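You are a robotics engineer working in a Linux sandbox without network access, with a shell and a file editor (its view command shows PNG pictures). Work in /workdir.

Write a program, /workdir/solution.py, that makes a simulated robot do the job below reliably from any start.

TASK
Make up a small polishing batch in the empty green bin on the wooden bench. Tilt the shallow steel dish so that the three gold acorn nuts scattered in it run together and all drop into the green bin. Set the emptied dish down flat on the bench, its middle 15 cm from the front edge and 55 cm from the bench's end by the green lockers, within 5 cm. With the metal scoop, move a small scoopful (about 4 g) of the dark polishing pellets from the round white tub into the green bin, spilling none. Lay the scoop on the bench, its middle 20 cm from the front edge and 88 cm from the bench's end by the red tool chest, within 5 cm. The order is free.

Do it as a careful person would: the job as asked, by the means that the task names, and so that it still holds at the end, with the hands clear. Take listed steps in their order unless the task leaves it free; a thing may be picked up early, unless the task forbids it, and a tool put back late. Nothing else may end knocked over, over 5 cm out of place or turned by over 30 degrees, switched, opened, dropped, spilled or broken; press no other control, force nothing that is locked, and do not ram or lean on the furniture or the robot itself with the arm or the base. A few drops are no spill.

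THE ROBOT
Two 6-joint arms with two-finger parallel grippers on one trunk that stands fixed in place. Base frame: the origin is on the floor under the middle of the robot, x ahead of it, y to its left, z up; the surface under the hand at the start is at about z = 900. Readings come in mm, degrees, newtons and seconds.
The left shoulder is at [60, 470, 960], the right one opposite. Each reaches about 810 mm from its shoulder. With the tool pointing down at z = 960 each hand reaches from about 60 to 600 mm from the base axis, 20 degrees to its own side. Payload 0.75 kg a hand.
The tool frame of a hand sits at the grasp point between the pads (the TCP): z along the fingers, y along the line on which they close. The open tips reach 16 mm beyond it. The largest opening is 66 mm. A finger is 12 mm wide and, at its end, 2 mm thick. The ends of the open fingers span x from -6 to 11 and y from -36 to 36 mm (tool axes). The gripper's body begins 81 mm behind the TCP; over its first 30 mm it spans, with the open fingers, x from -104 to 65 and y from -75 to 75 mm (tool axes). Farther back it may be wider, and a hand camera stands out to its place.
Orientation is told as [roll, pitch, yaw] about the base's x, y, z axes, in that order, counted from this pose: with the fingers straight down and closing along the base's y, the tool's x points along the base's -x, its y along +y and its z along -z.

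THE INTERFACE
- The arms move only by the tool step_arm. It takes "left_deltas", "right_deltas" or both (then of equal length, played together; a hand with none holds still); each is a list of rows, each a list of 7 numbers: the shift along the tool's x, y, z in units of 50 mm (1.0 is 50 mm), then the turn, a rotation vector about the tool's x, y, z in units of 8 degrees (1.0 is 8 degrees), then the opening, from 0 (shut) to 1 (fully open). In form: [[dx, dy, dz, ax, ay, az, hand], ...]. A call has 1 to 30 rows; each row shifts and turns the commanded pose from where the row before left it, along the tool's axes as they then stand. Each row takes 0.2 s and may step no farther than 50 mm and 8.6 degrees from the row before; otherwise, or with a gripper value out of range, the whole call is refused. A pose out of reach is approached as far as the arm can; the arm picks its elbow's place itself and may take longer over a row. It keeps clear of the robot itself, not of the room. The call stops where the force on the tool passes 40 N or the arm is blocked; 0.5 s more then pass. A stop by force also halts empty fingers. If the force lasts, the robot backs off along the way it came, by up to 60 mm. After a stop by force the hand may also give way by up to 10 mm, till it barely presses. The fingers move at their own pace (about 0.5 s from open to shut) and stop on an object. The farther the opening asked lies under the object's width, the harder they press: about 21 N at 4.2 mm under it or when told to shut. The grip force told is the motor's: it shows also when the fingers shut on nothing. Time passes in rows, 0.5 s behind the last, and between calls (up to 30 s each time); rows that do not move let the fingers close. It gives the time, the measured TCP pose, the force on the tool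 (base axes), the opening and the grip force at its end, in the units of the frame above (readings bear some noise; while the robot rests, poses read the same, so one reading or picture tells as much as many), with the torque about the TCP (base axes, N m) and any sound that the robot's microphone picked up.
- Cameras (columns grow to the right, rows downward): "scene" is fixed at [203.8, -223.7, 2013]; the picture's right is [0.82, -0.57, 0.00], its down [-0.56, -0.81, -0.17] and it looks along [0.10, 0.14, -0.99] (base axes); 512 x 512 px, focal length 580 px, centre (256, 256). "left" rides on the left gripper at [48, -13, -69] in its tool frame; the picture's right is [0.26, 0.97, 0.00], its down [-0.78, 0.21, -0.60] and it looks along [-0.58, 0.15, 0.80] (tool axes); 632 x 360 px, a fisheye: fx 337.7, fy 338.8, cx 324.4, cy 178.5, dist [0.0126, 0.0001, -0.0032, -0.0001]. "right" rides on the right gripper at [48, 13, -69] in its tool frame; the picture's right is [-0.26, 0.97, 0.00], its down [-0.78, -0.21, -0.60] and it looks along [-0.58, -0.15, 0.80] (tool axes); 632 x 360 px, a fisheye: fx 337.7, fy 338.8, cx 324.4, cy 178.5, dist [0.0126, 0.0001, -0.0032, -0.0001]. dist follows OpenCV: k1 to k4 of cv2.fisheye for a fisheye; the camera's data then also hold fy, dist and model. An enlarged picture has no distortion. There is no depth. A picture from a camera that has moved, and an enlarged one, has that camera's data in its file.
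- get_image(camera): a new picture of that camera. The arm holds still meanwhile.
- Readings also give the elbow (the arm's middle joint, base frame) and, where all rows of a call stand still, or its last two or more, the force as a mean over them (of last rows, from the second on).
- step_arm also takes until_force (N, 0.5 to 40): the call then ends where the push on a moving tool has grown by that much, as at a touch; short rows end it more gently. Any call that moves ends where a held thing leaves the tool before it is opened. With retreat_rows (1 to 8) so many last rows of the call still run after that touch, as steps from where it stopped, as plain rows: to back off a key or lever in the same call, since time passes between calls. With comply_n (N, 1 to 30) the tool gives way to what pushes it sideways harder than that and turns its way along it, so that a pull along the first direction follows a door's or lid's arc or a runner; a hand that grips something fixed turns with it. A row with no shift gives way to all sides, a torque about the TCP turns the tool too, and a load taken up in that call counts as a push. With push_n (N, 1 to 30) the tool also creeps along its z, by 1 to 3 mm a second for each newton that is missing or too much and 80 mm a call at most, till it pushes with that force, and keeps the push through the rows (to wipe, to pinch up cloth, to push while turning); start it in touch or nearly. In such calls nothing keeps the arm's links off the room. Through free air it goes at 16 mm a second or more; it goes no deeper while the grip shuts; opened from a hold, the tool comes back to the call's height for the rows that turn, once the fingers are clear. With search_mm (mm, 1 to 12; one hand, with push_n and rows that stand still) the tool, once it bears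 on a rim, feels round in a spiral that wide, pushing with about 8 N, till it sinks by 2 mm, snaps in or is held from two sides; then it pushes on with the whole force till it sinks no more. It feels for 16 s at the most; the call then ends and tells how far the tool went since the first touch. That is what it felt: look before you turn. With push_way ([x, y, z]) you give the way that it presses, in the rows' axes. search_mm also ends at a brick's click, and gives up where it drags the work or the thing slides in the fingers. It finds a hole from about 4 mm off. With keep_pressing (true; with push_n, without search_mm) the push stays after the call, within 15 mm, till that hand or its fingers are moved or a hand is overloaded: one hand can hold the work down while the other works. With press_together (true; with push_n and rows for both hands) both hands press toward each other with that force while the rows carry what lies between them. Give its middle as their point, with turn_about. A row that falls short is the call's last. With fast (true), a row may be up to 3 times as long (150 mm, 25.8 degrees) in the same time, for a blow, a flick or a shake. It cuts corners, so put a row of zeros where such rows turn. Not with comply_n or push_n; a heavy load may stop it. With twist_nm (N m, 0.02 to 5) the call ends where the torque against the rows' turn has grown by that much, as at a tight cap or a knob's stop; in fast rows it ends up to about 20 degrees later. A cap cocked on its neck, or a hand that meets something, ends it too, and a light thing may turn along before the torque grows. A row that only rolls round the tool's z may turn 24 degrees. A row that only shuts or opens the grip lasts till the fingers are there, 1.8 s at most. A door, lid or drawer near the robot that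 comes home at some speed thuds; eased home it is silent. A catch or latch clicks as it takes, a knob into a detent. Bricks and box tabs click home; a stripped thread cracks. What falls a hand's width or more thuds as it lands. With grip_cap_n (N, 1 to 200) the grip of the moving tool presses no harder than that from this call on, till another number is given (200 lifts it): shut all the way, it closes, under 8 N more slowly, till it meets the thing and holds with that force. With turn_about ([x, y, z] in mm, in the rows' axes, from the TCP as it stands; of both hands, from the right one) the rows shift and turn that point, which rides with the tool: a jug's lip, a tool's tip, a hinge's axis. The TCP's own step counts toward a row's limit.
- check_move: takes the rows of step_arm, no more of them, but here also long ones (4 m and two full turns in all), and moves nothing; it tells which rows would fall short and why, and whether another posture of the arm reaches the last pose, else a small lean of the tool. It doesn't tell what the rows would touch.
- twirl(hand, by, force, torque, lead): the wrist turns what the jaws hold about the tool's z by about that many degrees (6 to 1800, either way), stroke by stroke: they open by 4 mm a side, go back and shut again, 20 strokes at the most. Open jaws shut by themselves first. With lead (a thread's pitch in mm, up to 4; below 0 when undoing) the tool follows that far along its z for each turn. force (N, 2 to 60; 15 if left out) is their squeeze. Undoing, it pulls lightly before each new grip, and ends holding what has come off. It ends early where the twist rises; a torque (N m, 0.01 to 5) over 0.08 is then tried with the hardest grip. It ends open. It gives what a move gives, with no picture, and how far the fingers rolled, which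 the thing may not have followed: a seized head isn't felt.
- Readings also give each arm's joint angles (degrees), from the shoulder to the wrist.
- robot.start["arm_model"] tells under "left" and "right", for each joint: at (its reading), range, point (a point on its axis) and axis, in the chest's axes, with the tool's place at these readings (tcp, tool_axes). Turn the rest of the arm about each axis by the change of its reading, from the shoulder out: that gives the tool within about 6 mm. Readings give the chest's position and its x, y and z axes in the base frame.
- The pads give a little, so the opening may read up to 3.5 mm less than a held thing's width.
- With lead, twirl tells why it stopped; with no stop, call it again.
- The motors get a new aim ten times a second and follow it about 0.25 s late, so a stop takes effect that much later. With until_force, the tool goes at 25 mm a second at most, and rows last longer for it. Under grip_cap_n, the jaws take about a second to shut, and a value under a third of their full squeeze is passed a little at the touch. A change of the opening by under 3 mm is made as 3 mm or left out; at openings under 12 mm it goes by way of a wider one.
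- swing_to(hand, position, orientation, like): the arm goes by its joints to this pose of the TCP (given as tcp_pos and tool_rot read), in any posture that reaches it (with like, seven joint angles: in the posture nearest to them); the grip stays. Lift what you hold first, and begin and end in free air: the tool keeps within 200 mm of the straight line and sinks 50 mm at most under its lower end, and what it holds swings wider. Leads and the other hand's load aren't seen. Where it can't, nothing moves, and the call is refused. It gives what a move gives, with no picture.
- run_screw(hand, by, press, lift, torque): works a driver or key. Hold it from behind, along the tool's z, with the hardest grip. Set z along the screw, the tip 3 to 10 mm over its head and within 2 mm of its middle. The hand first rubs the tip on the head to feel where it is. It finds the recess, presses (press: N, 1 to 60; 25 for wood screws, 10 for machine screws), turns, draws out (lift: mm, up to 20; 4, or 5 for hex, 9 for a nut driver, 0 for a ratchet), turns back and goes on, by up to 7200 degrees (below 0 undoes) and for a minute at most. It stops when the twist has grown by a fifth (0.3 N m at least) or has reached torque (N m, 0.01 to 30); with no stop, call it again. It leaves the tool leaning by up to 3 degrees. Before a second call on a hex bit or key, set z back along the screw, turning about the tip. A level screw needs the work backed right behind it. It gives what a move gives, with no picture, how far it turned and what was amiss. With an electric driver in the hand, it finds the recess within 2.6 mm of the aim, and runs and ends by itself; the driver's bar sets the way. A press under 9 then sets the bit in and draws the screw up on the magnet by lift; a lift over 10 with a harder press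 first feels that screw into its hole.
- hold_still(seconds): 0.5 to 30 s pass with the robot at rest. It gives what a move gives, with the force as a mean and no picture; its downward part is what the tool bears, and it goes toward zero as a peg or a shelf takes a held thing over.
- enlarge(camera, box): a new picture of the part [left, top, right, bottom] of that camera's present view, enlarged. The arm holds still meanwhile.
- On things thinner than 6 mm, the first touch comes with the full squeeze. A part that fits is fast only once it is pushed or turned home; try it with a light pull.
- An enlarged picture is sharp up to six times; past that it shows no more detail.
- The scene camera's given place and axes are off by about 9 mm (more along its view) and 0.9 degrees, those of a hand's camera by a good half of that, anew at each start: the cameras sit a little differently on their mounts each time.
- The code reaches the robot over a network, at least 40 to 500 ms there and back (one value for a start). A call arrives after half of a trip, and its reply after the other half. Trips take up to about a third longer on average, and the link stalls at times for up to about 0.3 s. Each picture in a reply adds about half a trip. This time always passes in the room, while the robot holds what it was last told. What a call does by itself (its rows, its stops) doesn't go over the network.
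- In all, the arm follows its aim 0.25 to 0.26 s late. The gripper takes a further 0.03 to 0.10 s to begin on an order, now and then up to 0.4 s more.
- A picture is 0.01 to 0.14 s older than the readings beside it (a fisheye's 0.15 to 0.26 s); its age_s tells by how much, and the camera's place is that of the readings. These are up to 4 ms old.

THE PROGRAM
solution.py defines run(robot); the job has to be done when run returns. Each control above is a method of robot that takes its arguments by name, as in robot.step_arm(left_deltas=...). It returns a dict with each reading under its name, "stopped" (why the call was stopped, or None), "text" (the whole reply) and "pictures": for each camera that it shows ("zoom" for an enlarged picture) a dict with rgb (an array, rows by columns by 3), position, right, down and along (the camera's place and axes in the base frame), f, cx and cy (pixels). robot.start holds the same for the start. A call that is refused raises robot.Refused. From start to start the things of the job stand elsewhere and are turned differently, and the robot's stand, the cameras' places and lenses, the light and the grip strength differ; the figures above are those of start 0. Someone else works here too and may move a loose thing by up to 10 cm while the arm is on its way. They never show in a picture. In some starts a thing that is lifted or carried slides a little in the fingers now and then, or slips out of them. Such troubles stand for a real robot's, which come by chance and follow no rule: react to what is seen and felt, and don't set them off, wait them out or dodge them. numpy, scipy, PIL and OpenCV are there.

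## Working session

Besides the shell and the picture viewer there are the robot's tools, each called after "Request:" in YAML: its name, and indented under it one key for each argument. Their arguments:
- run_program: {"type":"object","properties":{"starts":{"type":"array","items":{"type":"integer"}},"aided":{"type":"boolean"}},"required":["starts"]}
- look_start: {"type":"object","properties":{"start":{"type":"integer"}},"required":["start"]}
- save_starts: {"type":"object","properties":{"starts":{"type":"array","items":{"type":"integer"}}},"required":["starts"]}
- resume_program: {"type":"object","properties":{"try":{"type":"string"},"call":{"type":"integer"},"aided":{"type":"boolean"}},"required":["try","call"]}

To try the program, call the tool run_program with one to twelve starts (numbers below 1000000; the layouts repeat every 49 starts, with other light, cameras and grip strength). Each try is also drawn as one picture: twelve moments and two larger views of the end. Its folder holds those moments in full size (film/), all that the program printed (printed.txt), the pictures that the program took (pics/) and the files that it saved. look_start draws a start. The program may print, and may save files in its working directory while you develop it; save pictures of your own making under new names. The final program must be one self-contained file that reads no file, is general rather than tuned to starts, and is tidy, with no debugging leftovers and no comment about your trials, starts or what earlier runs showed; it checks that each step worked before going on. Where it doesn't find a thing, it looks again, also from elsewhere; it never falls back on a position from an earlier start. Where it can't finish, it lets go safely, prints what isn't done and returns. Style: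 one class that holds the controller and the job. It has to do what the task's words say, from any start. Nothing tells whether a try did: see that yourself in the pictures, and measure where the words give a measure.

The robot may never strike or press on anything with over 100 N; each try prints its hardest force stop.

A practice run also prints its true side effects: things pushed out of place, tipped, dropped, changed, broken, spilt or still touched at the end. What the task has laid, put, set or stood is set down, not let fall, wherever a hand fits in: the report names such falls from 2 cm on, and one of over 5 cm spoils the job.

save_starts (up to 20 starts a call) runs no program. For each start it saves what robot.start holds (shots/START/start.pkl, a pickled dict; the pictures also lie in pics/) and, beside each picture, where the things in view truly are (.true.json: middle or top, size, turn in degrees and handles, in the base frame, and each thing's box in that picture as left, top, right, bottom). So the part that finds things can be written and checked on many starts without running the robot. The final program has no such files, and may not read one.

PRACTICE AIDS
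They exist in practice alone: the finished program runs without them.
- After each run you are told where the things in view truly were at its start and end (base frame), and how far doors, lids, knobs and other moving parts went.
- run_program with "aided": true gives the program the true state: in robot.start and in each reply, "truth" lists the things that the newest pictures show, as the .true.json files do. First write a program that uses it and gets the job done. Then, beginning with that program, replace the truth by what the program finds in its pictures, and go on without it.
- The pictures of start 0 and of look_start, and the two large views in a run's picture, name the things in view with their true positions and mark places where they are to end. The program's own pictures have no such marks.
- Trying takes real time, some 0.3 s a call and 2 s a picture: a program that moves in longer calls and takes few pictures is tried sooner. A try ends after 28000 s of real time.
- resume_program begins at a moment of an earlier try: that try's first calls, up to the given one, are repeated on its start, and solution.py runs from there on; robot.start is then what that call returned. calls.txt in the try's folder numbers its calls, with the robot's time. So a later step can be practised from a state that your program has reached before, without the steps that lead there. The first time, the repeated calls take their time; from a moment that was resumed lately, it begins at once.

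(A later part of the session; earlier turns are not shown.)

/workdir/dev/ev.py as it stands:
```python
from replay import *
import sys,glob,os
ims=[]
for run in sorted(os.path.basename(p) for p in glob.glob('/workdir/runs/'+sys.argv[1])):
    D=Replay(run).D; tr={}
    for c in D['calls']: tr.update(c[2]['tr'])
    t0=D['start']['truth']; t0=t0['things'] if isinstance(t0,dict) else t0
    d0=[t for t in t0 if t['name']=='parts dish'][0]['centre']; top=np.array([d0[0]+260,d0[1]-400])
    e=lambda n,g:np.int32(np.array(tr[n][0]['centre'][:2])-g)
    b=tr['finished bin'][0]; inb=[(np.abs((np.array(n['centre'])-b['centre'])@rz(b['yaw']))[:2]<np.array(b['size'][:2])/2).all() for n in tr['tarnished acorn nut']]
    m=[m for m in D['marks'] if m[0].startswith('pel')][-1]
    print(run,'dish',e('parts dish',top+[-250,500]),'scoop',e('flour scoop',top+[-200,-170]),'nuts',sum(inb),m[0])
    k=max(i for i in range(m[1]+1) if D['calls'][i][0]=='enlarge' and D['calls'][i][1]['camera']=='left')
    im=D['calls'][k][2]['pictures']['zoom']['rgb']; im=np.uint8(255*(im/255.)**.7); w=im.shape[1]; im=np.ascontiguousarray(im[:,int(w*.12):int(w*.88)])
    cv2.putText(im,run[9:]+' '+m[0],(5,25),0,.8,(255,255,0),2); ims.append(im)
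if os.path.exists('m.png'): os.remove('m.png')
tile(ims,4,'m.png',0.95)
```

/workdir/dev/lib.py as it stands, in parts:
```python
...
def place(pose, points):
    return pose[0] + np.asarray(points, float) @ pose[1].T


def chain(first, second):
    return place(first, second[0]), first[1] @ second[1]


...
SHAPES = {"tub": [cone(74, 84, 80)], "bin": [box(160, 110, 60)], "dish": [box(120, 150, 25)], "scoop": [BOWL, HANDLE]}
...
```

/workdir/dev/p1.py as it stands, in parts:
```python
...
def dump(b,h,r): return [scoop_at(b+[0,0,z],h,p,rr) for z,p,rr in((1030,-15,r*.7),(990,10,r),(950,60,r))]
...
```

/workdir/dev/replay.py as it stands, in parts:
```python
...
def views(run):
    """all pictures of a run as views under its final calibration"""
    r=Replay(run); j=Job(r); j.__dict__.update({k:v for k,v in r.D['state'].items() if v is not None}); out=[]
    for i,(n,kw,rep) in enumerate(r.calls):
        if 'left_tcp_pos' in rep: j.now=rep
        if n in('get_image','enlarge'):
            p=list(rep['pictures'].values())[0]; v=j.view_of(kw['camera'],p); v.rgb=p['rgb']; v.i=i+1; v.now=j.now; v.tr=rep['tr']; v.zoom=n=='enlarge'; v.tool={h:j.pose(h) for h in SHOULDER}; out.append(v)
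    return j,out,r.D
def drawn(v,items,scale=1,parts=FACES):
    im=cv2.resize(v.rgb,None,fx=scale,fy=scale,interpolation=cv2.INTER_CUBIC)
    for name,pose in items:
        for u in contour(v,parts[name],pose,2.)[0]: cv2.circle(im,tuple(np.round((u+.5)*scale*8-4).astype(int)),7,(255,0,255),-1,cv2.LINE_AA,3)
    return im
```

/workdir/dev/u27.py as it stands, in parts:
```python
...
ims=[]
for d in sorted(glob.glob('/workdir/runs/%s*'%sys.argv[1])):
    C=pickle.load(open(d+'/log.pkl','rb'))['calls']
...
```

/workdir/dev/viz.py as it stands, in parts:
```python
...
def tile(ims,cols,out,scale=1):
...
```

Request:
run_program:
  starts: [208,209,210,211,212,213,214,215,216,217,218,219]
  aided: true

```text
start 208: the program ran to its end; ended at 504 s after 226 calls; force stops 0; side effects: none; picture: runs/044_start208/film.png
truly, at the start (base frame, mm): parts dish middle [470.0, 150.0, 912.0], turned 0.0 degrees; finished bin middle [470.0, -20.0, 930.0], turned 90.0 degrees; tarnished acorn nut middle [440.0, 170.0, 919.0], turned 0.0 degrees; tarnished acorn nut middle [470.0, 125.0, 919.0], turned 0.0 degrees; tarnished acorn nut middle [500.0, 170.0, 919.0], turned 0.0 degrees; main bench top top [730.0, -250.0, 900.0], turned -90.0 degrees; flour scoop middle [427.0, -387.0, 921.0], turned -1.0 degrees; tub of tumbling media middle [470.0, -190.0, 940.0], turned 0.0 degrees; relay drawer middle [490.0, 483.0, 767.0], slid to 0.0 (shut 0.0, open 304.0); hex bolt middle [630.0, 650.0, 924.0], turned 17.0 degrees
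truly, at the end (base frame, mm): parts dish middle [475.0, 246.0, 912.0], turned -1.0 degrees; finished bin middle [472.0, -19.0, 930.0], turned 87.0 degrees; tarnished acorn nut middle [428.0, 3.0, 917.0], turned 131.0 degrees; tarnished acorn nut middle [532.0, -57.0, 918.0], turned 13.0 degrees; tarnished acorn nut middle [483.0, -42.0, 919.0], turned 48.0 degrees; flour scoop middle [527.0, -419.0, 921.0], turned 44.0 degrees; tub of tumbling media middle [470.0, -190.0, 940.0], turned 0.0 degrees
truly, parts that move: relay drawer slides from 0 (shut) to 304 (open) mm: 0 at the start, 0 to 0 on the way, 0 at the end; idle screw turns from 0 (shut) to 180 (open) degrees: 0 at the start, 0 to 0 on the way, 0 at the end; bearing drawer slides from 0 (shut) to 304 (open) mm: 0 at the start, 0 to 0 on the way, 0 at the end; choke knob slides from 0 (shut) to 15 (open) mm: -0 at the start, -0 to -0 on the way, -0 at the end; fuse drawer slides from 0 (shut) to 304 (open) mm: 0 at the start, 0 to 0 on the way, 0 at the end; supply switch turns from 0 (shut) to 50 (open) degrees: -0 at the start, -0 to -0 on the way, -0 at the end; voltage dial turns from 0 (shut) to 180 (open) degrees: 0 at the start, 0 to 0 on the way, 0 at the end; spark test button slides from 0 (shut) to 5 (open) mm: -0 at the start, -0 to -0 on the way, -0 at the end
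pel 0; Interrupted: the scoop has been moved
#63 pel 0; p14 a292; tip bin; #114 pel 8; dish nuts 3; STOP 146 row 6 (left hand): the held thing left the tool; the comman
Interrupted: the dish is not in the hand
#149 dish nuts 3; STOP 173 row 4 (left hand): the held thing left the tool; the comman
Interrupted: the dish is not in the hand
#177 dish nuts 3; #215 dish nuts 0; bin nuts 3;

start 209: the program ran to its end; ended at 419 s after 189 calls; force stops 0; side effects: none; picture: runs/044_start209/film.png
truly, at the start (base frame, mm): parts dish middle [370.0, 200.0, 912.0], turned 0.0 degrees; finished bin middle [380.0, 48.0, 930.0], turned -95.0 degrees; tarnished acorn nut middle [340.0, 220.0, 919.0], turned 0.0 degrees; tarnished acorn nut middle [370.0, 175.0, 919.0], turned 0.0 degrees; tarnished acorn nut middle [400.0, 220.0, 919.0], turned 0.0 degrees; main bench top top [630.0, -200.0, 900.0], turned -90.0 degrees; flour scoop middle [342.0, -434.0, 921.0], turned 29.0 degrees; tub of tumbling media middle [380.0, -126.0, 940.0], turned 178.0 degrees; idle screw middle [549.0, -350.0, 970.0], turned to 0.0 degrees (shut 0.0, open 180.0); carburettor top middle [600.0, -350.0, 1025.0], turned -90.0 degrees; new spark plug middle [590.0, 460.0, 944.0], turned 0.0 degrees; used spark plug middle [590.0, 420.0, 944.0], turned 0.0 degrees; horn fuse middle [600.0, -514.0, 937.0], turned -90.0 degrees; choke knob middle [628.0, -388.0, 998.0], slid to -0.0 (shut 0.0, open 15.0); sooty spark plug middle [590.0, 380.0, 944.0], turned 0.0 degrees; lamp fuse middle [600.0, -560.0, 937.0], turned -90.0 degrees
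truly, at the end (base frame, mm): parts dish middle [379.0, 298.0, 912.0], turned 1.0 degrees; finished bin middle [377.0, 34.0, 930.0], turned -96.0 degrees; tarnished acorn nut middle [314.0, 9.0, 919.0], turned -94.0 degrees; tarnished acorn nut middle [428.0, 31.0, 917.0], turned 5.0 degrees; tarnished acorn nut middle [346.0, 29.0, 919.0], turned 166.0 degrees; main bench top top [630.0, -200.0, 900.0], turned -90.0 degrees; flour scoop middle [434.0, -363.0, 921.0], turned 61.0 degrees; tub of tumbling media middle [380.0, -126.0, 940.0], turned 179.0 degrees
truly, parts that move: idle screw turns from 0 (shut) to 180 (open) degrees: 0 at the start, 0 to 0 on the way, 0 at the end; choke knob slides from 0 (shut) to 15 (open) mm: -0 at the start, -0 to -0 on the way, -0 at the end; fuse drawer slides from 0 (shut) to 304 (open) mm: 0 at the start, 0 to 0 on the way, 0 at the end; supply switch turns from 0 (shut) to 50 (open) degrees: -0 at the start, -0 to -0 on the way, -0 at the end; bearing drawer slides from 0 (shut) to 304 (open) mm: 0 at the start, 0 to 0 on the way, 0 at the end; voltage dial turns from 0 (shut) to 180 (open) degrees: 0 at the start, 0 to 0 on the way, 0 at the end; relay drawer slides from 0 (shut) to 304 (open) mm: 0 at the start, 0 to 0 on the way, 0 at the end
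pel 0; STOP 65 row 5 (right hand): the held thing left the tool; the comma
Interrupted: the scoop is not in the hand
#69 pel 0; p14 a167; p4 a342; tip bin; #132 pel 10; dish nuts 3; #176 dish nuts 0; bin nuts 3;

start 210: the program ran to its end; ended at 349 s after 154 calls; force stops 0; side effects: none; picture: runs/044_start210/film.png
truly, at the start (base frame, mm): parts dish middle [470.0, 150.0, 912.0], turned 0.0 degrees; finished bin middle [454.0, -27.0, 930.0], turned 84.0 degrees; tarnished acorn nut middle [440.0, 170.0, 919.0], turned 0.0 degrees; tarnished acorn nut middle [470.0, 125.0, 919.0], turned 0.0 degrees; tarnished acorn nut middle [500.0, 170.0, 919.0], turned 0.0 degrees; main bench top top [730.0, -250.0, 900.0], turned -90.0 degrees; flour scoop middle [544.0, -456.0, 921.0], turned -55.0 degrees; tub of tumbling media middle [428.0, -210.0, 940.0], turned -2.0 degrees; idle screw middle [649.0, -400.0, 970.0], turned to 0.0 degrees (shut 0.0, open 180.0); carburettor top middle [700.0, -400.0, 1025.0], turned -90.0 degrees; relay drawer middle [490.0, 483.0, 767.0], slid to 0.0 (shut 0.0, open 304.0); bearing drawer middle [490.0, -494.0, 767.0], slid to 0.0 (shut 0.0, open 304.0); hex bolt middle [630.0, 650.0, 924.0], turned 17.0 degrees
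truly, at the end (base frame, mm): parts dish middle [479.0, 247.0, 912.0], turned 0.0 degrees; finished bin middle [443.0, -37.0, 930.0], turned 83.0 degrees; tarnished acorn nut middle [402.0, -43.0, 919.0], turned -60.0 degrees; tarnished acorn nut middle [505.0, -22.0, 917.0], turned 82.0 degrees; tarnished acorn nut middle [435.0, -67.0, 917.0], turned -121.0 degrees; main bench top top [730.0, -250.0, 900.0], turned -90.0 degrees; flour scoop middle [538.0, -411.0, 921.0], turned 46.0 degrees; tub of tumbling media middle [428.0, -210.0, 940.0], turned -2.0 degrees
truly, parts that move: idle screw turns from 0 (shut) to 180 (open) degrees: 0 at the start, 0 to 0 on the way, 0 at the end; relay drawer slides from 0 (shut) to 304 (open) mm: 0 at the start, 0 to 0 on the way, 0 at the end; bearing drawer slides from 0 (shut) to 304 (open) mm: 0 at the start, 0 to 0 on the way, 0 at the end; choke knob slides from 0 (shut) to 15 (open) mm: -0 at the start, -0 to -0 on the way, -0 at the end; fuse drawer slides from 0 (shut) to 304 (open) mm: 0 at the start, 0 to 0 on the way, 0 at the end; voltage dial turns from 0 (shut) to 180 (open) degrees: 0 at the start, 0 to 0 on the way, 0 at the end; supply switch turns from 0 (shut) to 50 (open) degrees: -0 at the start, -0 to -0 on the way, -0 at the end
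pel 0; p14 a165; p5 a251; tip bin; #101 pel 8; dish nuts 3; #143 dish nuts 0; bin nuts 3;

start 211: the program ran to its end; ended at 311 s after 173 calls; force stops 0; side effects: none; picture: runs/044_start211/film.png
truly, at the start (base frame, mm): parts dish middle [470.0, 200.0, 912.0], turned 0.0 degrees; finished bin middle [454.0, 50.0, 930.0], turned 92.0 degrees; tarnished acorn nut middle [440.0, 220.0, 919.0], turned 0.0 degrees; tarnished acorn nut middle [470.0, 175.0, 919.0], turned 0.0 degrees; tarnished acorn nut middle [500.0, 220.0, 919.0], turned 0.0 degrees; main bench top top [730.0, -200.0, 900.0], turned -90.0 degrees; flour scoop middle [411.0, -445.0, 921.0], turned -79.0 degrees; tub of tumbling media middle [484.0, -127.0, 940.0], turned 93.0 degrees; idle screw middle [649.0, -350.0, 970.0], turned to 0.0 degrees (shut 0.0, open 180.0); bearing drawer middle [490.0, -444.0, 767.0], slid to 0.0 (shut 0.0, open 304.0); relay drawer middle [490.0, 533.0, 767.0], slid to 0.0 (shut 0.0, open 304.0); carburettor top middle [700.0, -350.0, 1025.0], turned -90.0 degrees; new spark plug middle [690.0, 460.0, 944.0], turned 0.0 degrees; used spark plug middle [690.0, 420.0, 944.0], turned 0.0 degrees
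truly, at the end (base frame, mm): parts dish middle [480.0, 296.0, 912.0], turned 0.0 degrees; finished bin middle [451.0, 47.0, 930.0], turned 92.0 degrees; tarnished acorn nut middle [393.0, 75.0, 917.0], turned 125.0 degrees; tarnished acorn nut middle [424.0, 82.0, 917.0], turned 121.0 degrees; tarnished acorn nut middle [449.0, 57.0, 917.0], turned 7.0 degrees; main bench top top [730.0, -200.0, 900.0], turned -90.0 degrees; flour scoop middle [532.0, -363.0, 921.0], turned -135.0 degrees; tub of tumbling media middle [484.0, -127.0, 940.0], turned 93.0 degrees
truly, parts that move: idle screw turns from 0 (shut) to 180 (open) degrees: 0 at the start, 0 to 0 on the way, 0 at the end; bearing drawer slides from 0 (shut) to 304 (open) mm: 0 at the start, 0 to 0 on the way, 0 at the end; relay drawer slides from 0 (shut) to 304 (open) mm: 0 at the start, 0 to 0 on the way, 0 at the end; choke knob slides from 0 (shut) to 15 (open) mm: -0 at the start, -0 to -0 on the way, -0 at the end; fuse drawer slides from 0 (shut) to 304 (open) mm: 0 at the start, 0 to 0 on the way, 0 at the end; voltage dial turns from 0 (shut) to 180 (open) degrees: 0 at the start, 0 to 0 on the way, 0 at the end; supply switch turns from 0 (shut) to 50 (open) degrees: -0 at the start, -0 to -0 on the way, -0 at the end
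pel 0; p14 a109; p8 a239; p0 a205; p5 a247; tip bin; #120 pel 8; dish nuts 3; #162 dish nuts 0; bin nuts 3;

start 212: the program ran to its end; ended at 334 s after 166 calls; force stops 0; side effects: none; picture: runs/044_start212/film.png
truly, at the start (base frame, mm): parts dish middle [470.0, 150.0, 912.0], turned 0.0 degrees; finished bin middle [429.0, -19.0, 930.0], turned 95.0 degrees; tarnished acorn nut middle [440.0, 170.0, 919.0], turned 0.0 degrees; tarnished acorn nut middle [470.0, 125.0, 919.0], turned 0.0 degrees; tarnished acorn nut middle [500.0, 170.0, 919.0], turned 0.0 degrees; main bench top top [730.0, -250.0, 900.0], turned -90.0 degrees; flour scoop middle [573.0, -457.0, 921.0], turned 86.0 degrees; tub of tumbling media middle [470.0, -190.0, 940.0], turned 0.0 degrees; relay drawer middle [490.0, 483.0, 767.0], slid to 0.0 (shut 0.0, open 304.0); hex bolt middle [630.0, 650.0, 924.0], turned 17.0 degrees
truly, at the end (base frame, mm): parts dish middle [478.0, 245.0, 912.0], turned 0.0 degrees; finished bin middle [418.0, -23.0, 930.0], turned 94.0 degrees; tarnished acorn nut middle [372.0, -65.0, 917.0], turned -120.0 degrees; tarnished acorn nut middle [419.0, -12.0, 919.0], turned -26.0 degrees; tarnished acorn nut middle [406.0, -53.0, 917.0], turned -4.0 degrees; main bench top top [730.0, -250.0, 900.0], turned -90.0 degrees; flour scoop middle [529.0, -422.0, 921.0], turned 60.0 degrees; tub of tumbling media middle [470.0, -190.0, 940.0], turned 0.0 degrees
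truly, parts that move: relay drawer slides from 0 (shut) to 304 (open) mm: 0 at the start, 0 to 0 on the way, 0 at the end; idle screw turns from 0 (shut) to 180 (open) degrees: 0 at the start, 0 to 0 on the way, 0 at the end; bearing drawer slides from 0 (shut) to 304 (open) mm: 0 at the start, 0 to 0 on the way, 0 at the end; choke knob slides from 0 (shut) to 15 (open) mm: -0 at the start, -0 to -0 on the way, -0 at the end; fuse drawer slides from 0 (shut) to 304 (open) mm: 0 at the start, 0 to 0 on the way, 0 at the end; voltage dial turns from 0 (shut) to 180 (open) degrees: 0 at the start, 0 to 0 on the way, 0 at the end
pel 0; Interrupted: the scoop has been moved
#57 p14 a328; tip bin; #107 pel 8; dish nuts 3; #149 dish nuts 0; bin nuts 3;

start 213: the program ran to its end; ended at 298 s after 148 calls; force stops 0; side effects: none; picture: runs/044_start213/film.png
truly, at the start (base frame, mm): parts dish middle [370.0, 150.0, 912.0], turned 0.0 degrees; finished bin middle [370.0, -20.0, 930.0], turned 90.0 degrees; tarnished acorn nut middle [340.0, 170.0, 919.0], turned 0.0 degrees; tarnished acorn nut middle [370.0, 125.0, 919.0], turned 0.0 degrees; tarnished acorn nut middle [400.0, 170.0, 919.0], turned 0.0 degrees; main bench top top [630.0, -250.0, 900.0], turned -90.0 degrees; flour scoop middle [398.0, -365.0, 921.0], turned 155.0 degrees; tub of tumbling media middle [382.0, -182.0, 940.0], turned -3.0 degrees; new spark plug middle [590.0, 410.0, 944.0], turned 0.0 degrees; used spark plug middle [590.0, 370.0, 944.0], turned 0.0 degrees; hex bolt middle [530.0, 650.0, 924.0], turned 17.0 degrees; sooty spark plug middle [590.0, 330.0, 944.0], turned 0.0 degrees; fitted spark plug middle [600.0, -115.0, 1001.0], turned -90.0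 degrees; spark plug rack middle [590.0, 350.0, 912.0], turned -90.0 degrees; relay drawer middle [390.0, 483.0, 767.0], slid to 0.0 (shut 0.0, open 304.0); idle screw middle [549.0, -400.0, 970.0], turned to 0.0 degrees (shut 0.0, open 180.0)
truly, at the end (base frame, mm): parts dish middle [381.0, 246.0, 912.0], turned 1.0 degrees; finished bin middle [353.0, -27.0, 930.0], turned 93.0 degrees; tarnished acorn nut middle [335.0, -63.0, 917.0], turned -157.0 degrees; tarnished acorn nut middle [322.0, -15.0, 917.0], turned -34.0 degrees; tarnished acorn nut middle [402.0, -26.0, 919.0], turned -43.0 degrees; main bench top top [630.0, -250.0, 900.0], turned -90.0 degrees; flour scoop middle [440.0, -414.0, 921.0], turned -119.0 degrees; tub of tumbling media middle [382.0, -182.0, 940.0], turned -3.0 degrees
truly, parts that move: relay drawer slides from 0 (shut) to 304 (open) mm: 0 at the start, 0 to 0 on the way, 0 at the end; idle screw turns from 0 (shut) to 180 (open) degrees: 0 at the start, 0 to 0 on the way, 0 at the end; choke knob slides from 0 (shut) to 15 (open) mm: -0 at the start, -0 to -0 on the way, -0 at the end; bearing drawer slides from 0 (shut) to 304 (open) mm: 0 at the start, 0 to 0 on the way, 0 at the end; remote button slides from 0 (shut) to 5 (open) mm: -0 at the start, -0 to -0 on the way, -0 at the end; fuse drawer slides from 0 (shut) to 304 (open) mm: 0 at the start, 0 to 0 on the way, 0 at the end
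pel 0; p14 a275; tip bin; #93 pel 7; dish nuts 3; #135 dish nuts 0; bin nuts 3;

start 214: the program ran to its end; ended at 279 s after 172 calls; force stops 0; side effects: none; picture: runs/044_start214/film.png
truly, at the start (base frame, mm): parts dish middle [470.0, 250.0, 912.0], turned 0.0 degrees; finished bin middle [470.0, 80.0, 930.0], turned 90.0 degrees; tarnished acorn nut middle [440.0, 270.0, 919.0], turned 0.0 degrees; tarnished acorn nut middle [470.0, 225.0, 919.0], turned 0.0 degrees; tarnished acorn nut middle [500.0, 270.0, 919.0], turned 0.0 degrees; main bench top top [730.0, -150.0, 900.0], turned -90.0 degrees; flour scoop middle [434.0, -311.0, 921.0], turned 23.0 degrees; tub of tumbling media middle [417.0, -77.0, 940.0], turned 89.0 degrees; idle screw middle [649.0, -300.0, 970.0], turned to 0.0 degrees (shut 0.0, open 180.0); bearing drawer middle [490.0, -394.0, 767.0], slid to 0.0 (shut 0.0, open 304.0); used spark plug middle [690.0, 470.0, 944.0], turned 0.0 degrees; sooty spark plug middle [690.0, 430.0, 944.0], turned 0.0 degrees; new spark plug middle [690.0, 510.0, 944.0], turned 0.0 degrees
truly, at the end (base frame, mm): parts dish middle [482.0, 350.0, 912.0], turned 0.0 degrees; finished bin middle [460.0, 59.0, 930.0], turned 88.0 degrees; tarnished acorn nut middle [410.0, 29.0, 919.0], turned -134.0 degrees; tarnished acorn nut middle [517.0, 84.0, 919.0], turned 157.0 degrees; tarnished acorn nut middle [440.0, 75.0, 917.0], turned 142.0 degrees; main bench top top [730.0, -150.0, 900.0], turned -90.0 degrees; flour scoop middle [523.0, -318.0, 921.0], turned -136.0 degrees; tub of tumbling media middle [417.0, -77.0, 940.0], turned 89.0 degrees
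truly, parts that move: idle screw turns from 0 (shut) to 180 (open) degrees: 0 at the start, 0 to 0 on the way, 0 at the end; bearing drawer slides from 0 (shut) to 304 (open) mm: 0 at the start, 0 to 0 on the way, 0 at the end; choke knob slides from 0 (shut) to 15 (open) mm: -0 at the start, -0 to -0 on the way, -0 at the end; fuse drawer slides from 0 (shut) to 304 (open) mm: 0 at the start, 0 to 0 on the way, 0 at the end; relay drawer slides from 0 (shut) to 304 (open) mm: 0 at the start, 0 to 0 on the way, 0 at the end; voltage dial turns from 0 (shut) to 180 (open) degrees: 0 at the start, 0 to 0 on the way, 0 at the end
pel 0; p14 a114; p7 a162; p5 a164; p8 a249; tip bin; #121 pel 8; dish nuts 3; #161 dish nuts 0; bin nuts 3;

start 215: the program ran to its end; ended at 467 s after 218 calls; force stops 0; side effects: none; picture: runs/044_start215/film.png
truly, at the start (base frame, mm): parts dish middle [420.0, 150.0, 912.0], turned 0.0 degrees; finished bin middle [442.0, -15.0, 930.0], turned -94.0 degrees; tarnished acorn nut middle [390.0, 170.0, 919.0], turned 0.0 degrees; tarnished acorn nut middle [420.0, 125.0, 919.0], turned 0.0 degrees; tarnished acorn nut middle [450.0, 170.0, 919.0], turned 0.0 degrees; main bench top top [680.0, -250.0, 900.0], turned -90.0 degrees; flour scoop middle [484.0, -428.0, 921.0], turned 101.0 degrees; tub of tumbling media middle [404.0, -179.0, 940.0], turned 86.0 degrees; new spark plug middle [640.0, 410.0, 944.0], turned 0.0 degrees; hex bolt middle [580.0, 650.0, 924.0], turned 17.0 degrees; relay drawer middle [440.0, 483.0, 767.0], slid to 0.0 (shut 0.0, open 304.0); used spark plug middle [640.0, 370.0, 944.0], turned 0.0 degrees; fitted spark plug middle [650.0, -115.0, 1001.0], turned -90.0 degrees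; spark plug rack middle [640.0, 350.0, 912.0], turned -90.0 degrees; idle screw middle [599.0, -400.0, 970.0], turned to 0.0 degrees (shut 0.0, open 180.0)
truly, at the end (base frame, mm): parts dish middle [436.0, 251.0, 912.0], turned 1.0 degrees; finished bin middle [438.0, -24.0, 930.0], turned -90.0 degrees; tarnished acorn nut middle [379.0, -46.0, 919.0], turned -25.0 degrees; tarnished acorn nut middle [465.0, 10.0, 919.0], turned 8.0 degrees; tarnished acorn nut middle [409.0, -54.0, 917.0], turned -64.0 degrees; flour scoop middle [486.0, -412.0, 921.0], turned 46.0 degrees; tub of tumbling media middle [404.0, -179.0, 940.0], turned 86.0 degrees
truly, parts that move: relay drawer slides from 0 (shut) to 304 (open) mm: 0 at the start, 0 to 0 on the way, 0 at the end; idle screw turns from 0 (shut) to 180 (open) degrees: 0 at the start, 0 to 0 on the way, 0 at the end; choke knob slides from 0 (shut) to 15 (open) mm: -0 at the start, -0 to -0 on the way, -0 at the end; bearing drawer slides from 0 (shut) to 304 (open) mm: 0 at the start, 0 to 0 on the way, 0 at the end; remote button slides from 0 (shut) to 5 (open) mm: -0 at the start, -0 to -0 on the way, -0 at the end; fuse drawer slides from 0 (shut) to 304 (open) mm: 0 at the start, 0 to 0 on the way, 0 at the end; supply switch turns from 0 (shut) to 50 (open) degrees: -0 at the start, -0 to -0 on the way, -0 at the end; voltage dial turns from 0 (shut) to 180 (open) degrees: 0 at the start, 0 to 0 on the way, 0 at the end
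pel 0; #74 p14 a113; p8 a145; p9 a207; p2 a242; p3 a300; tip bin; #163 pel 9; dish nuts 3; #205 dish nuts 0; bin nuts 3;

start 216: the program ran to its end; ended at 328 s after 179 calls; force stops 0; side effects: none; picture: runs/044_start216/film.png
truly, at the start (base frame, mm): parts dish middle [470.0, 200.0, 912.0], turned 0.0 degrees; finished bin middle [493.0, 34.0, 930.0], turned -94.0 degrees; tarnished acorn nut middle [440.0, 220.0, 919.0], turned 0.0 degrees; tarnished acorn nut middle [470.0, 175.0, 919.0], turned 0.0 degrees; tarnished acorn nut middle [500.0, 220.0, 919.0], turned 0.0 degrees; main bench top top [730.0, -200.0, 900.0], turned -90.0 degrees; flour scoop middle [420.0, -412.0, 921.0], turned -125.0 degrees; tub of tumbling media middle [431.0, -145.0, 940.0], turned 16.0 degrees; idle screw middle [649.0, -350.0, 970.0], turned to 0.0 degrees (shut 0.0, open 180.0); bearing drawer middle [490.0, -444.0, 767.0], slid to 0.0 (shut 0.0, open 304.0); carburettor top middle [700.0, -350.0, 1025.0], turned -90.0 degrees; relay drawer middle [490.0, 533.0, 767.0], slid to 0.0 (shut 0.0, open 304.0); new spark plug middle [690.0, 460.0, 944.0], turned 0.0 degrees; used spark plug middle [690.0, 420.0, 944.0], turned 0.0 degrees
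truly, at the end (base frame, mm): parts dish middle [473.0, 297.0, 912.0], turned 0.0 degrees; finished bin middle [485.0, 25.0, 930.0], turned -93.0 degrees; tarnished acorn nut middle [423.0, -6.0, 919.0], turned -73.0 degrees; tarnished acorn nut middle [454.0, 61.0, 919.0], turned -50.0 degrees; tarnished acorn nut middle [445.0, 17.0, 919.0], turned -21.0 degrees; main bench top top [730.0, -200.0, 900.0], turned -90.0 degrees; flour scoop middle [530.0, -365.0, 921.0], turned -134.0 degrees; tub of tumbling media middle [435.0, -147.0, 940.0], turned 17.0 degrees
truly, parts that move: idle screw turns from 0 (shut) to 180 (open) degrees: 0 at the start, 0 to 0 on the way, 0 at the end; bearing drawer slides from 0 (shut) to 304 (open) mm: 0 at the start, 0 to 0 on the way, 0 at the end; relay drawer slides from 0 (shut) to 304 (open) mm: 0 at the start, 0 to 0 on the way, 0 at the end; choke knob slides from 0 (shut) to 15 (open) mm: -0 at the start, -0 to -0 on the way, -0 at the end; fuse drawer slides from 0 (shut) to 304 (open) mm: 0 at the start, 0 to 0 on the way, 0 at the end; voltage dial turns from 0 (shut) to 180 (open) degrees: 0 at the start, 0 to 0 on the way, 0 at the end
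pel 0; STOP 63 row 4 (right hand): the held thing left the tool; the comma
Interrupted: the scoop is not in the hand
#66 pel 0; p14 a194; p3 a253; tip bin; #126 pel 9; dish nuts 3; #168 dish nuts 0; bin nuts 3;

start 217: the program ran to its end; ended at 386 s after 193 calls; force stops 0; side effects: none; picture: runs/044_start217/film.png
truly, at the start (base frame, mm): parts dish middle [370.0, 200.0, 912.0], turned 0.0 degrees; finished bin middle [370.0, 30.0, 930.0], turned 90.0 degrees; tarnished acorn nut middle [340.0, 220.0, 919.0], turned 0.0 degrees; tarnished acorn nut middle [370.0, 175.0, 919.0], turned 0.0 degrees; tarnished acorn nut middle [400.0, 220.0, 919.0], turned 0.0 degrees; main bench top top [630.0, -200.0, 900.0], turned -90.0 degrees; flour scoop middle [410.0, -384.0, 921.0], turned -27.0 degrees; tub of tumbling media middle [297.0, -134.0, 940.0], turned 2.0 degrees; idle screw middle [549.0, -350.0, 970.0], turned to 0.0 degrees (shut 0.0, open 180.0); carburettor top middle [600.0, -350.0, 1025.0], turned -90.0 degrees; new spark plug middle [590.0, 460.0, 944.0], turned 0.0 degrees; used spark plug middle [590.0, 420.0, 944.0], turned 0.0 degrees; horn fuse middle [600.0, -514.0, 937.0], turned -90.0 degrees; choke knob middle [628.0, -388.0, 998.0], slid to -0.0 (shut 0.0, open 15.0); sooty spark plug middle [590.0, 380.0, 944.0], turned 0.0 degrees; lamp fuse middle [600.0, -560.0, 937.0], turned -90.0 degrees
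truly, at the end (base frame, mm): parts dish middle [382.0, 290.0, 912.0], turned -1.0 degrees; finished bin middle [359.0, 13.0, 930.0], turned 95.0 degrees; tarnished acorn nut middle [312.0, -8.0, 919.0], turned 15.0 degrees; tarnished acorn nut middle [368.0, 24.0, 917.0], turned 161.0 degrees; tarnished acorn nut middle [341.0, -26.0, 917.0], turned -25.0 degrees; main bench top top [630.0, -200.0, 900.0], turned -90.0 degrees; flour scoop middle [411.0, -366.0, 921.0], turned -179.0 degrees; tub of tumbling media middle [297.0, -134.0, 940.0], turned 2.0 degrees
truly, parts that move: idle screw turns from 0 (shut) to 180 (open) degrees: 0 at the start, 0 to 0 on the way, 0 at the end; choke knob slides from 0 (shut) to 15 (open) mm: -0 at the start, -0 to -0 on the way, -0 at the end; remote button slides from 0 (shut) to 5 (open) mm: -0 at the start, -0 to -0 on the way, -0 at the end; fuse drawer slides from 0 (shut) to 304 (open) mm: 0 at the start, 0 to 0 on the way, 0 at the end; supply switch turns from 0 (shut) to 50 (open) degrees: -0 at the start, -0 to -0 on the way, -0 at the end; bearing drawer slides from 0 (shut) to 304 (open) mm: 0 at the start, 0 to 0 on the way, 0 at the end; voltage dial turns from 0 (shut) to 180 (open) degrees: 0 at the start, 0 to 0 on the way, 0 at the end; relay drawer slides from 0 (shut) to 304 (open) mm: 0 at the start, 0 to 0 on the way, 0 at the end
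pel 0; Interrupted: the scoop has been moved
#65 pel 0; p14 a155; p5 a227; p1 a327; tip bin; #138 pel 10; dish nuts 3; #180 dish nuts 0; bin nuts 3;

start 218: the program ran to its end; ended at 365 s after 167 calls; force stops 0; side effects: none; picture: runs/044_start218/film.png
truly, at the start (base frame, mm): parts dish middle [420.0, 150.0, 912.0], turned 0.0 degrees; finished bin middle [415.0, 1.0, 930.0], turned -91.0 degrees; tarnished acorn nut middle [390.0, 170.0, 919.0], turned 0.0 degrees; tarnished acorn nut middle [420.0, 125.0, 919.0], turned 0.0 degrees; tarnished acorn nut middle [450.0, 170.0, 919.0], turned 0.0 degrees; main bench top top [680.0, -250.0, 900.0], turned -90.0 degrees; flour scoop middle [444.0, -502.0, 921.0], turned -141.0 degrees; tub of tumbling media middle [376.0, -187.0, 940.0], turned 85.0 degrees; idle screw middle [599.0, -400.0, 970.0], turned to 0.0 degrees (shut 0.0, open 180.0); carburettor top middle [650.0, -400.0, 1025.0], turned -90.0 degrees; new spark plug middle [640.0, 410.0, 944.0], turned 0.0 degrees; hex bolt middle [580.0, 650.0, 924.0], turned 17.0 degrees; choke knob middle [678.0, -438.0, 998.0], slid to -0.0 (shut 0.0, open 15.0); relay drawer middle [440.0, 483.0, 767.0], slid to 0.0 (shut 0.0, open 304.0); bearing drawer middle [440.0, -494.0, 767.0], slid to 0.0 (shut 0.0, open 304.0); used spark plug middle [640.0, 370.0, 944.0], turned 0.0 degrees
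truly, at the end (base frame, mm): parts dish middle [433.0, 250.0, 912.0], turned 1.0 degrees; finished bin middle [410.0, 3.0, 930.0], turned -92.0 degrees; tarnished acorn nut middle [357.0, -11.0, 917.0], turned 62.0 degrees; tarnished acorn nut middle [394.0, 21.0, 922.0], turned 128.0 degrees; tarnished acorn nut middle [439.0, -29.0, 919.0], turned 47.0 degrees; main bench top top [680.0, -250.0, 900.0], turned -90.0 degrees; flour scoop middle [475.0, -411.0, 921.0], turned 58.0 degrees; tub of tumbling media middle [376.0, -187.0, 940.0], turned 85.0 degrees
truly, parts that move: idle screw turns from 0 (shut) to 180 (open) degrees: 0 at the start, 0 to 0 on the way, 0 at the end; choke knob slides from 0 (shut) to 15 (open) mm: -0 at the start, -0 to -0 on the way, -0 at the end; relay drawer slides from 0 (shut) to 304 (open) mm: 0 at the start, 0 to 0 on the way, 0 at the end; bearing drawer slides from 0 (shut) to 304 (open) mm: 0 at the start, 0 to 0 on the way, 0 at the end; fuse drawer slides from 0 (shut) to 304 (open) mm: 0 at the start, 0 to 0 on the way, 0 at the end; supply switch turns from 0 (shut) to 50 (open) degrees: -0 at the start, -0 to -0 on the way, -0 at the end; voltage dial turns from 0 (shut) to 180 (open) degrees: 0 at the start, 0 to 0 on the way, 0 at the end
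pel 0; p14 a111; p8 a317; tip bin; #102 pel 8; dish nuts 3; #144 dish nuts 0; bin nuts 3;

start 219: the program ran to its end; ended at 335 s after 175 calls; force stops 0; side effects: none; picture: runs/044_start219/film.png
truly, at the start (base frame, mm): parts dish middle [420.0, 200.0, 912.0], turned 0.0 degrees; finished bin middle [420.0, 30.0, 930.0], turned 90.0 degrees; tarnished acorn nut middle [390.0, 220.0, 919.0], turned 0.0 degrees; tarnished acorn nut middle [420.0, 175.0, 919.0], turned 0.0 degrees; tarnished acorn nut middle [450.0, 220.0, 919.0], turned 0.0 degrees; main bench top top [680.0, -200.0, 900.0], turned -90.0 degrees; flour scoop middle [378.0, -437.0, 921.0], turned -111.0 degrees; tub of tumbling media middle [358.0, -150.0, 940.0], turned 86.0 degrees; idle screw middle [599.0, -350.0, 970.0], turned to 0.0 degrees (shut 0.0, open 180.0); carburettor top middle [650.0, -350.0, 1025.0], turned -90.0 degrees; new spark plug middle [640.0, 460.0, 944.0], turned 0.0 degrees; used spark plug middle [640.0, 420.0, 944.0], turned 0.0 degrees; horn fuse middle [650.0, -514.0, 937.0], turned -90.0 degrees; sooty spark plug middle [640.0, 380.0, 944.0], turned 0.0 degrees; bearing drawer middle [440.0, -444.0, 767.0], slid to 0.0 (shut 0.0, open 304.0); choke knob middle [678.0, -388.0, 998.0], slid to -0.0 (shut 0.0, open 15.0)
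truly, at the end (base frame, mm): parts dish middle [432.0, 299.0, 912.0], turned 0.0 degrees; finished bin middle [409.0, 15.0, 930.0], turned 97.0 degrees; tarnished acorn nut middle [457.0, 21.0, 917.0], turned -100.0 degrees; tarnished acorn nut middle [366.0, -11.0, 917.0], turned 41.0 degrees; tarnished acorn nut middle [394.0, -23.0, 919.0], turned -128.0 degrees; main bench top top [680.0, -200.0, 900.0], turned -90.0 degrees; flour scoop middle [481.0, -367.0, 921.0], turned 45.0 degrees; tub of tumbling media middle [363.0, -151.0, 940.0], turned 87.0 degrees
truly, parts that move: idle screw turns from 0 (shut) to 180 (open) degrees: 0 at the start, 0 to 0 on the way, 0 at the end; bearing drawer slides from 0 (shut) to 304 (open) mm: 0 at the start, 0 to 0 on the way, 0 at the end; choke knob slides from 0 (shut) to 15 (open) mm: -0 at the start, -0 to -0 on the way, -0 at the end; relay drawer slides from 0 (shut) to 304 (open) mm: 0 at the start, 0 to 0 on the way, 0 at the end; fuse drawer slides from 0 (shut) to 304 (open) mm: 0 at the start, 0 to 0 on the way, 0 at the end; supply switch turns from 0 (shut) to 50 (open) degrees: -0 at the start, -0 to -0 on the way, -0 at the end; spark test button slides from 0 (shut) to 5 (open) mm: -0 at the start, -0 to -0 on the way, -0 at the end
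pel 0; p14 a209; p2 a188; p6 a241; p0 a316; tip bin; #122 pel 10; dish nuts 3; #164 dish nuts 0; bin nuts 3;
```

```bash
cd /workdir/dev; python3 ev.py '044*'
```

```text
044_start208 dish [-5 -4] scoop [-3  1] nuts 3 pel 8
044_start209 dish [-1 -2] scoop [4 7] nuts 3 pel 10
044_start210 dish [-1 -3] scoop [8 9] nuts 3 pel 8
044_start211 dish [ 0 -4] scoop [2 7] nuts 3 pel 8
044_start212 dish [-2 -5] scoop [-1 -2] nuts 3 pel 8
044_start213 dish [ 1 -4] scoop [10  6] nuts 3 pel 7
044_start214 dish [2 0] scoop [-7  2] nuts 3 pel 8
044_start215 dish [6 1] scoop [6 8] nuts 3 pel 9
044_start216 dish [-7 -3] scoop [0 5] nuts 3 pel 9
044_start217 dish [  2 -10] scoop [-19   4] nuts 3 pel 10
044_start218 dish [3 0] scoop [-5  9] nuts 3 pel 8
044_start219 dish [ 2 -1] scoop [1 3] nuts 3 pel 10
```

View /workdir/dev/m.png

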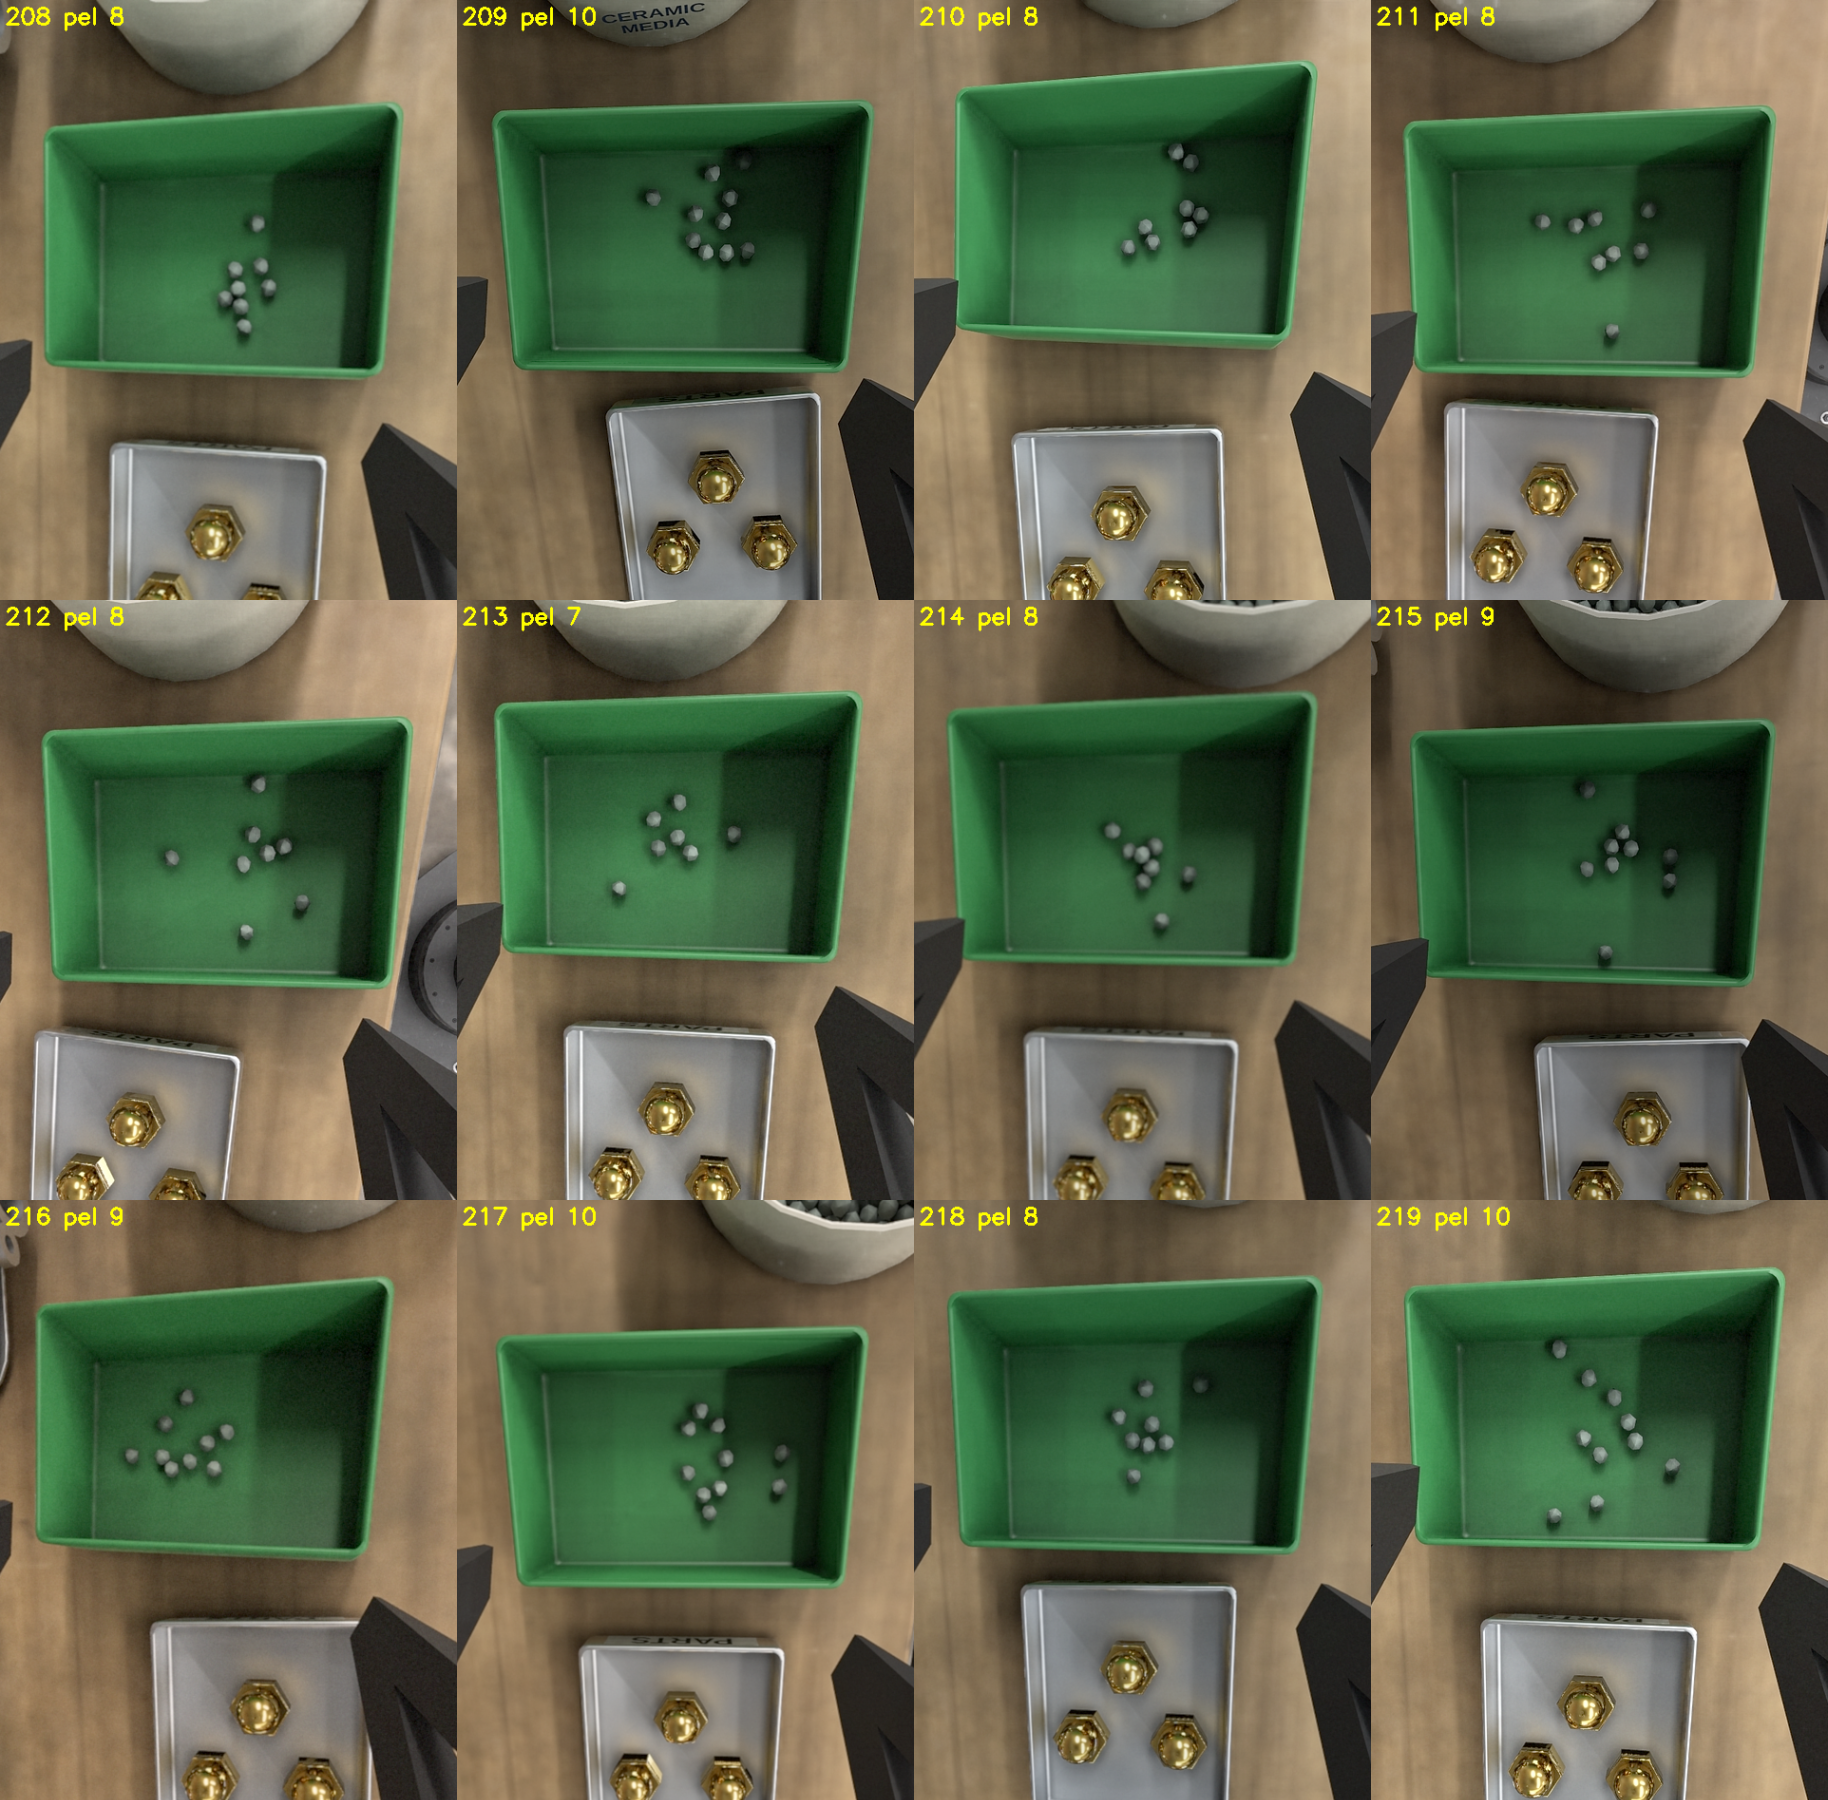

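```bash
cd /workdir/dev; cat > u33.py <<'E'
from replay import *
import sys,glob,os
rec=[]
for d in sorted(glob.glob('/workdir/runs/%s*'%sys.argv[1])):
    j,V,D=views(os.path.basename(d)); V={v.i:v for v in V}
    for m in D['marks']:
        if m[0]!='seat': continue
        v=V[m[1]+1]; held,tool=m[2],m[3]; t=v.tr.get('flour scoop') or V[m[1]].tr['flour scoop']
        c=(np.array(t[0]['centre'])-tool[0])@tool[1]
        rec.append((d[-3:],v,held,tool,c,j.front))
    del V,D
pickle.dump(rec,open('seatv.pkl','wb'))
ims=[]
for n,v,held,tool,c,front in rec:
    im=drawn(v,[('scoop',chain(tool,held))],parts=SHAPES); cv2.putText(im,'%s %s'%(n,np.int32(c-place(held,[0,0,21]))),(5,350),0,.8,(255,255,0),2); ims.append(im)
if os.path.exists('m.png'): os.remove('m.png')
tile(ims,5,'m.png',.55)
E
python3 u33.py 044
```

```text
(no output)
```

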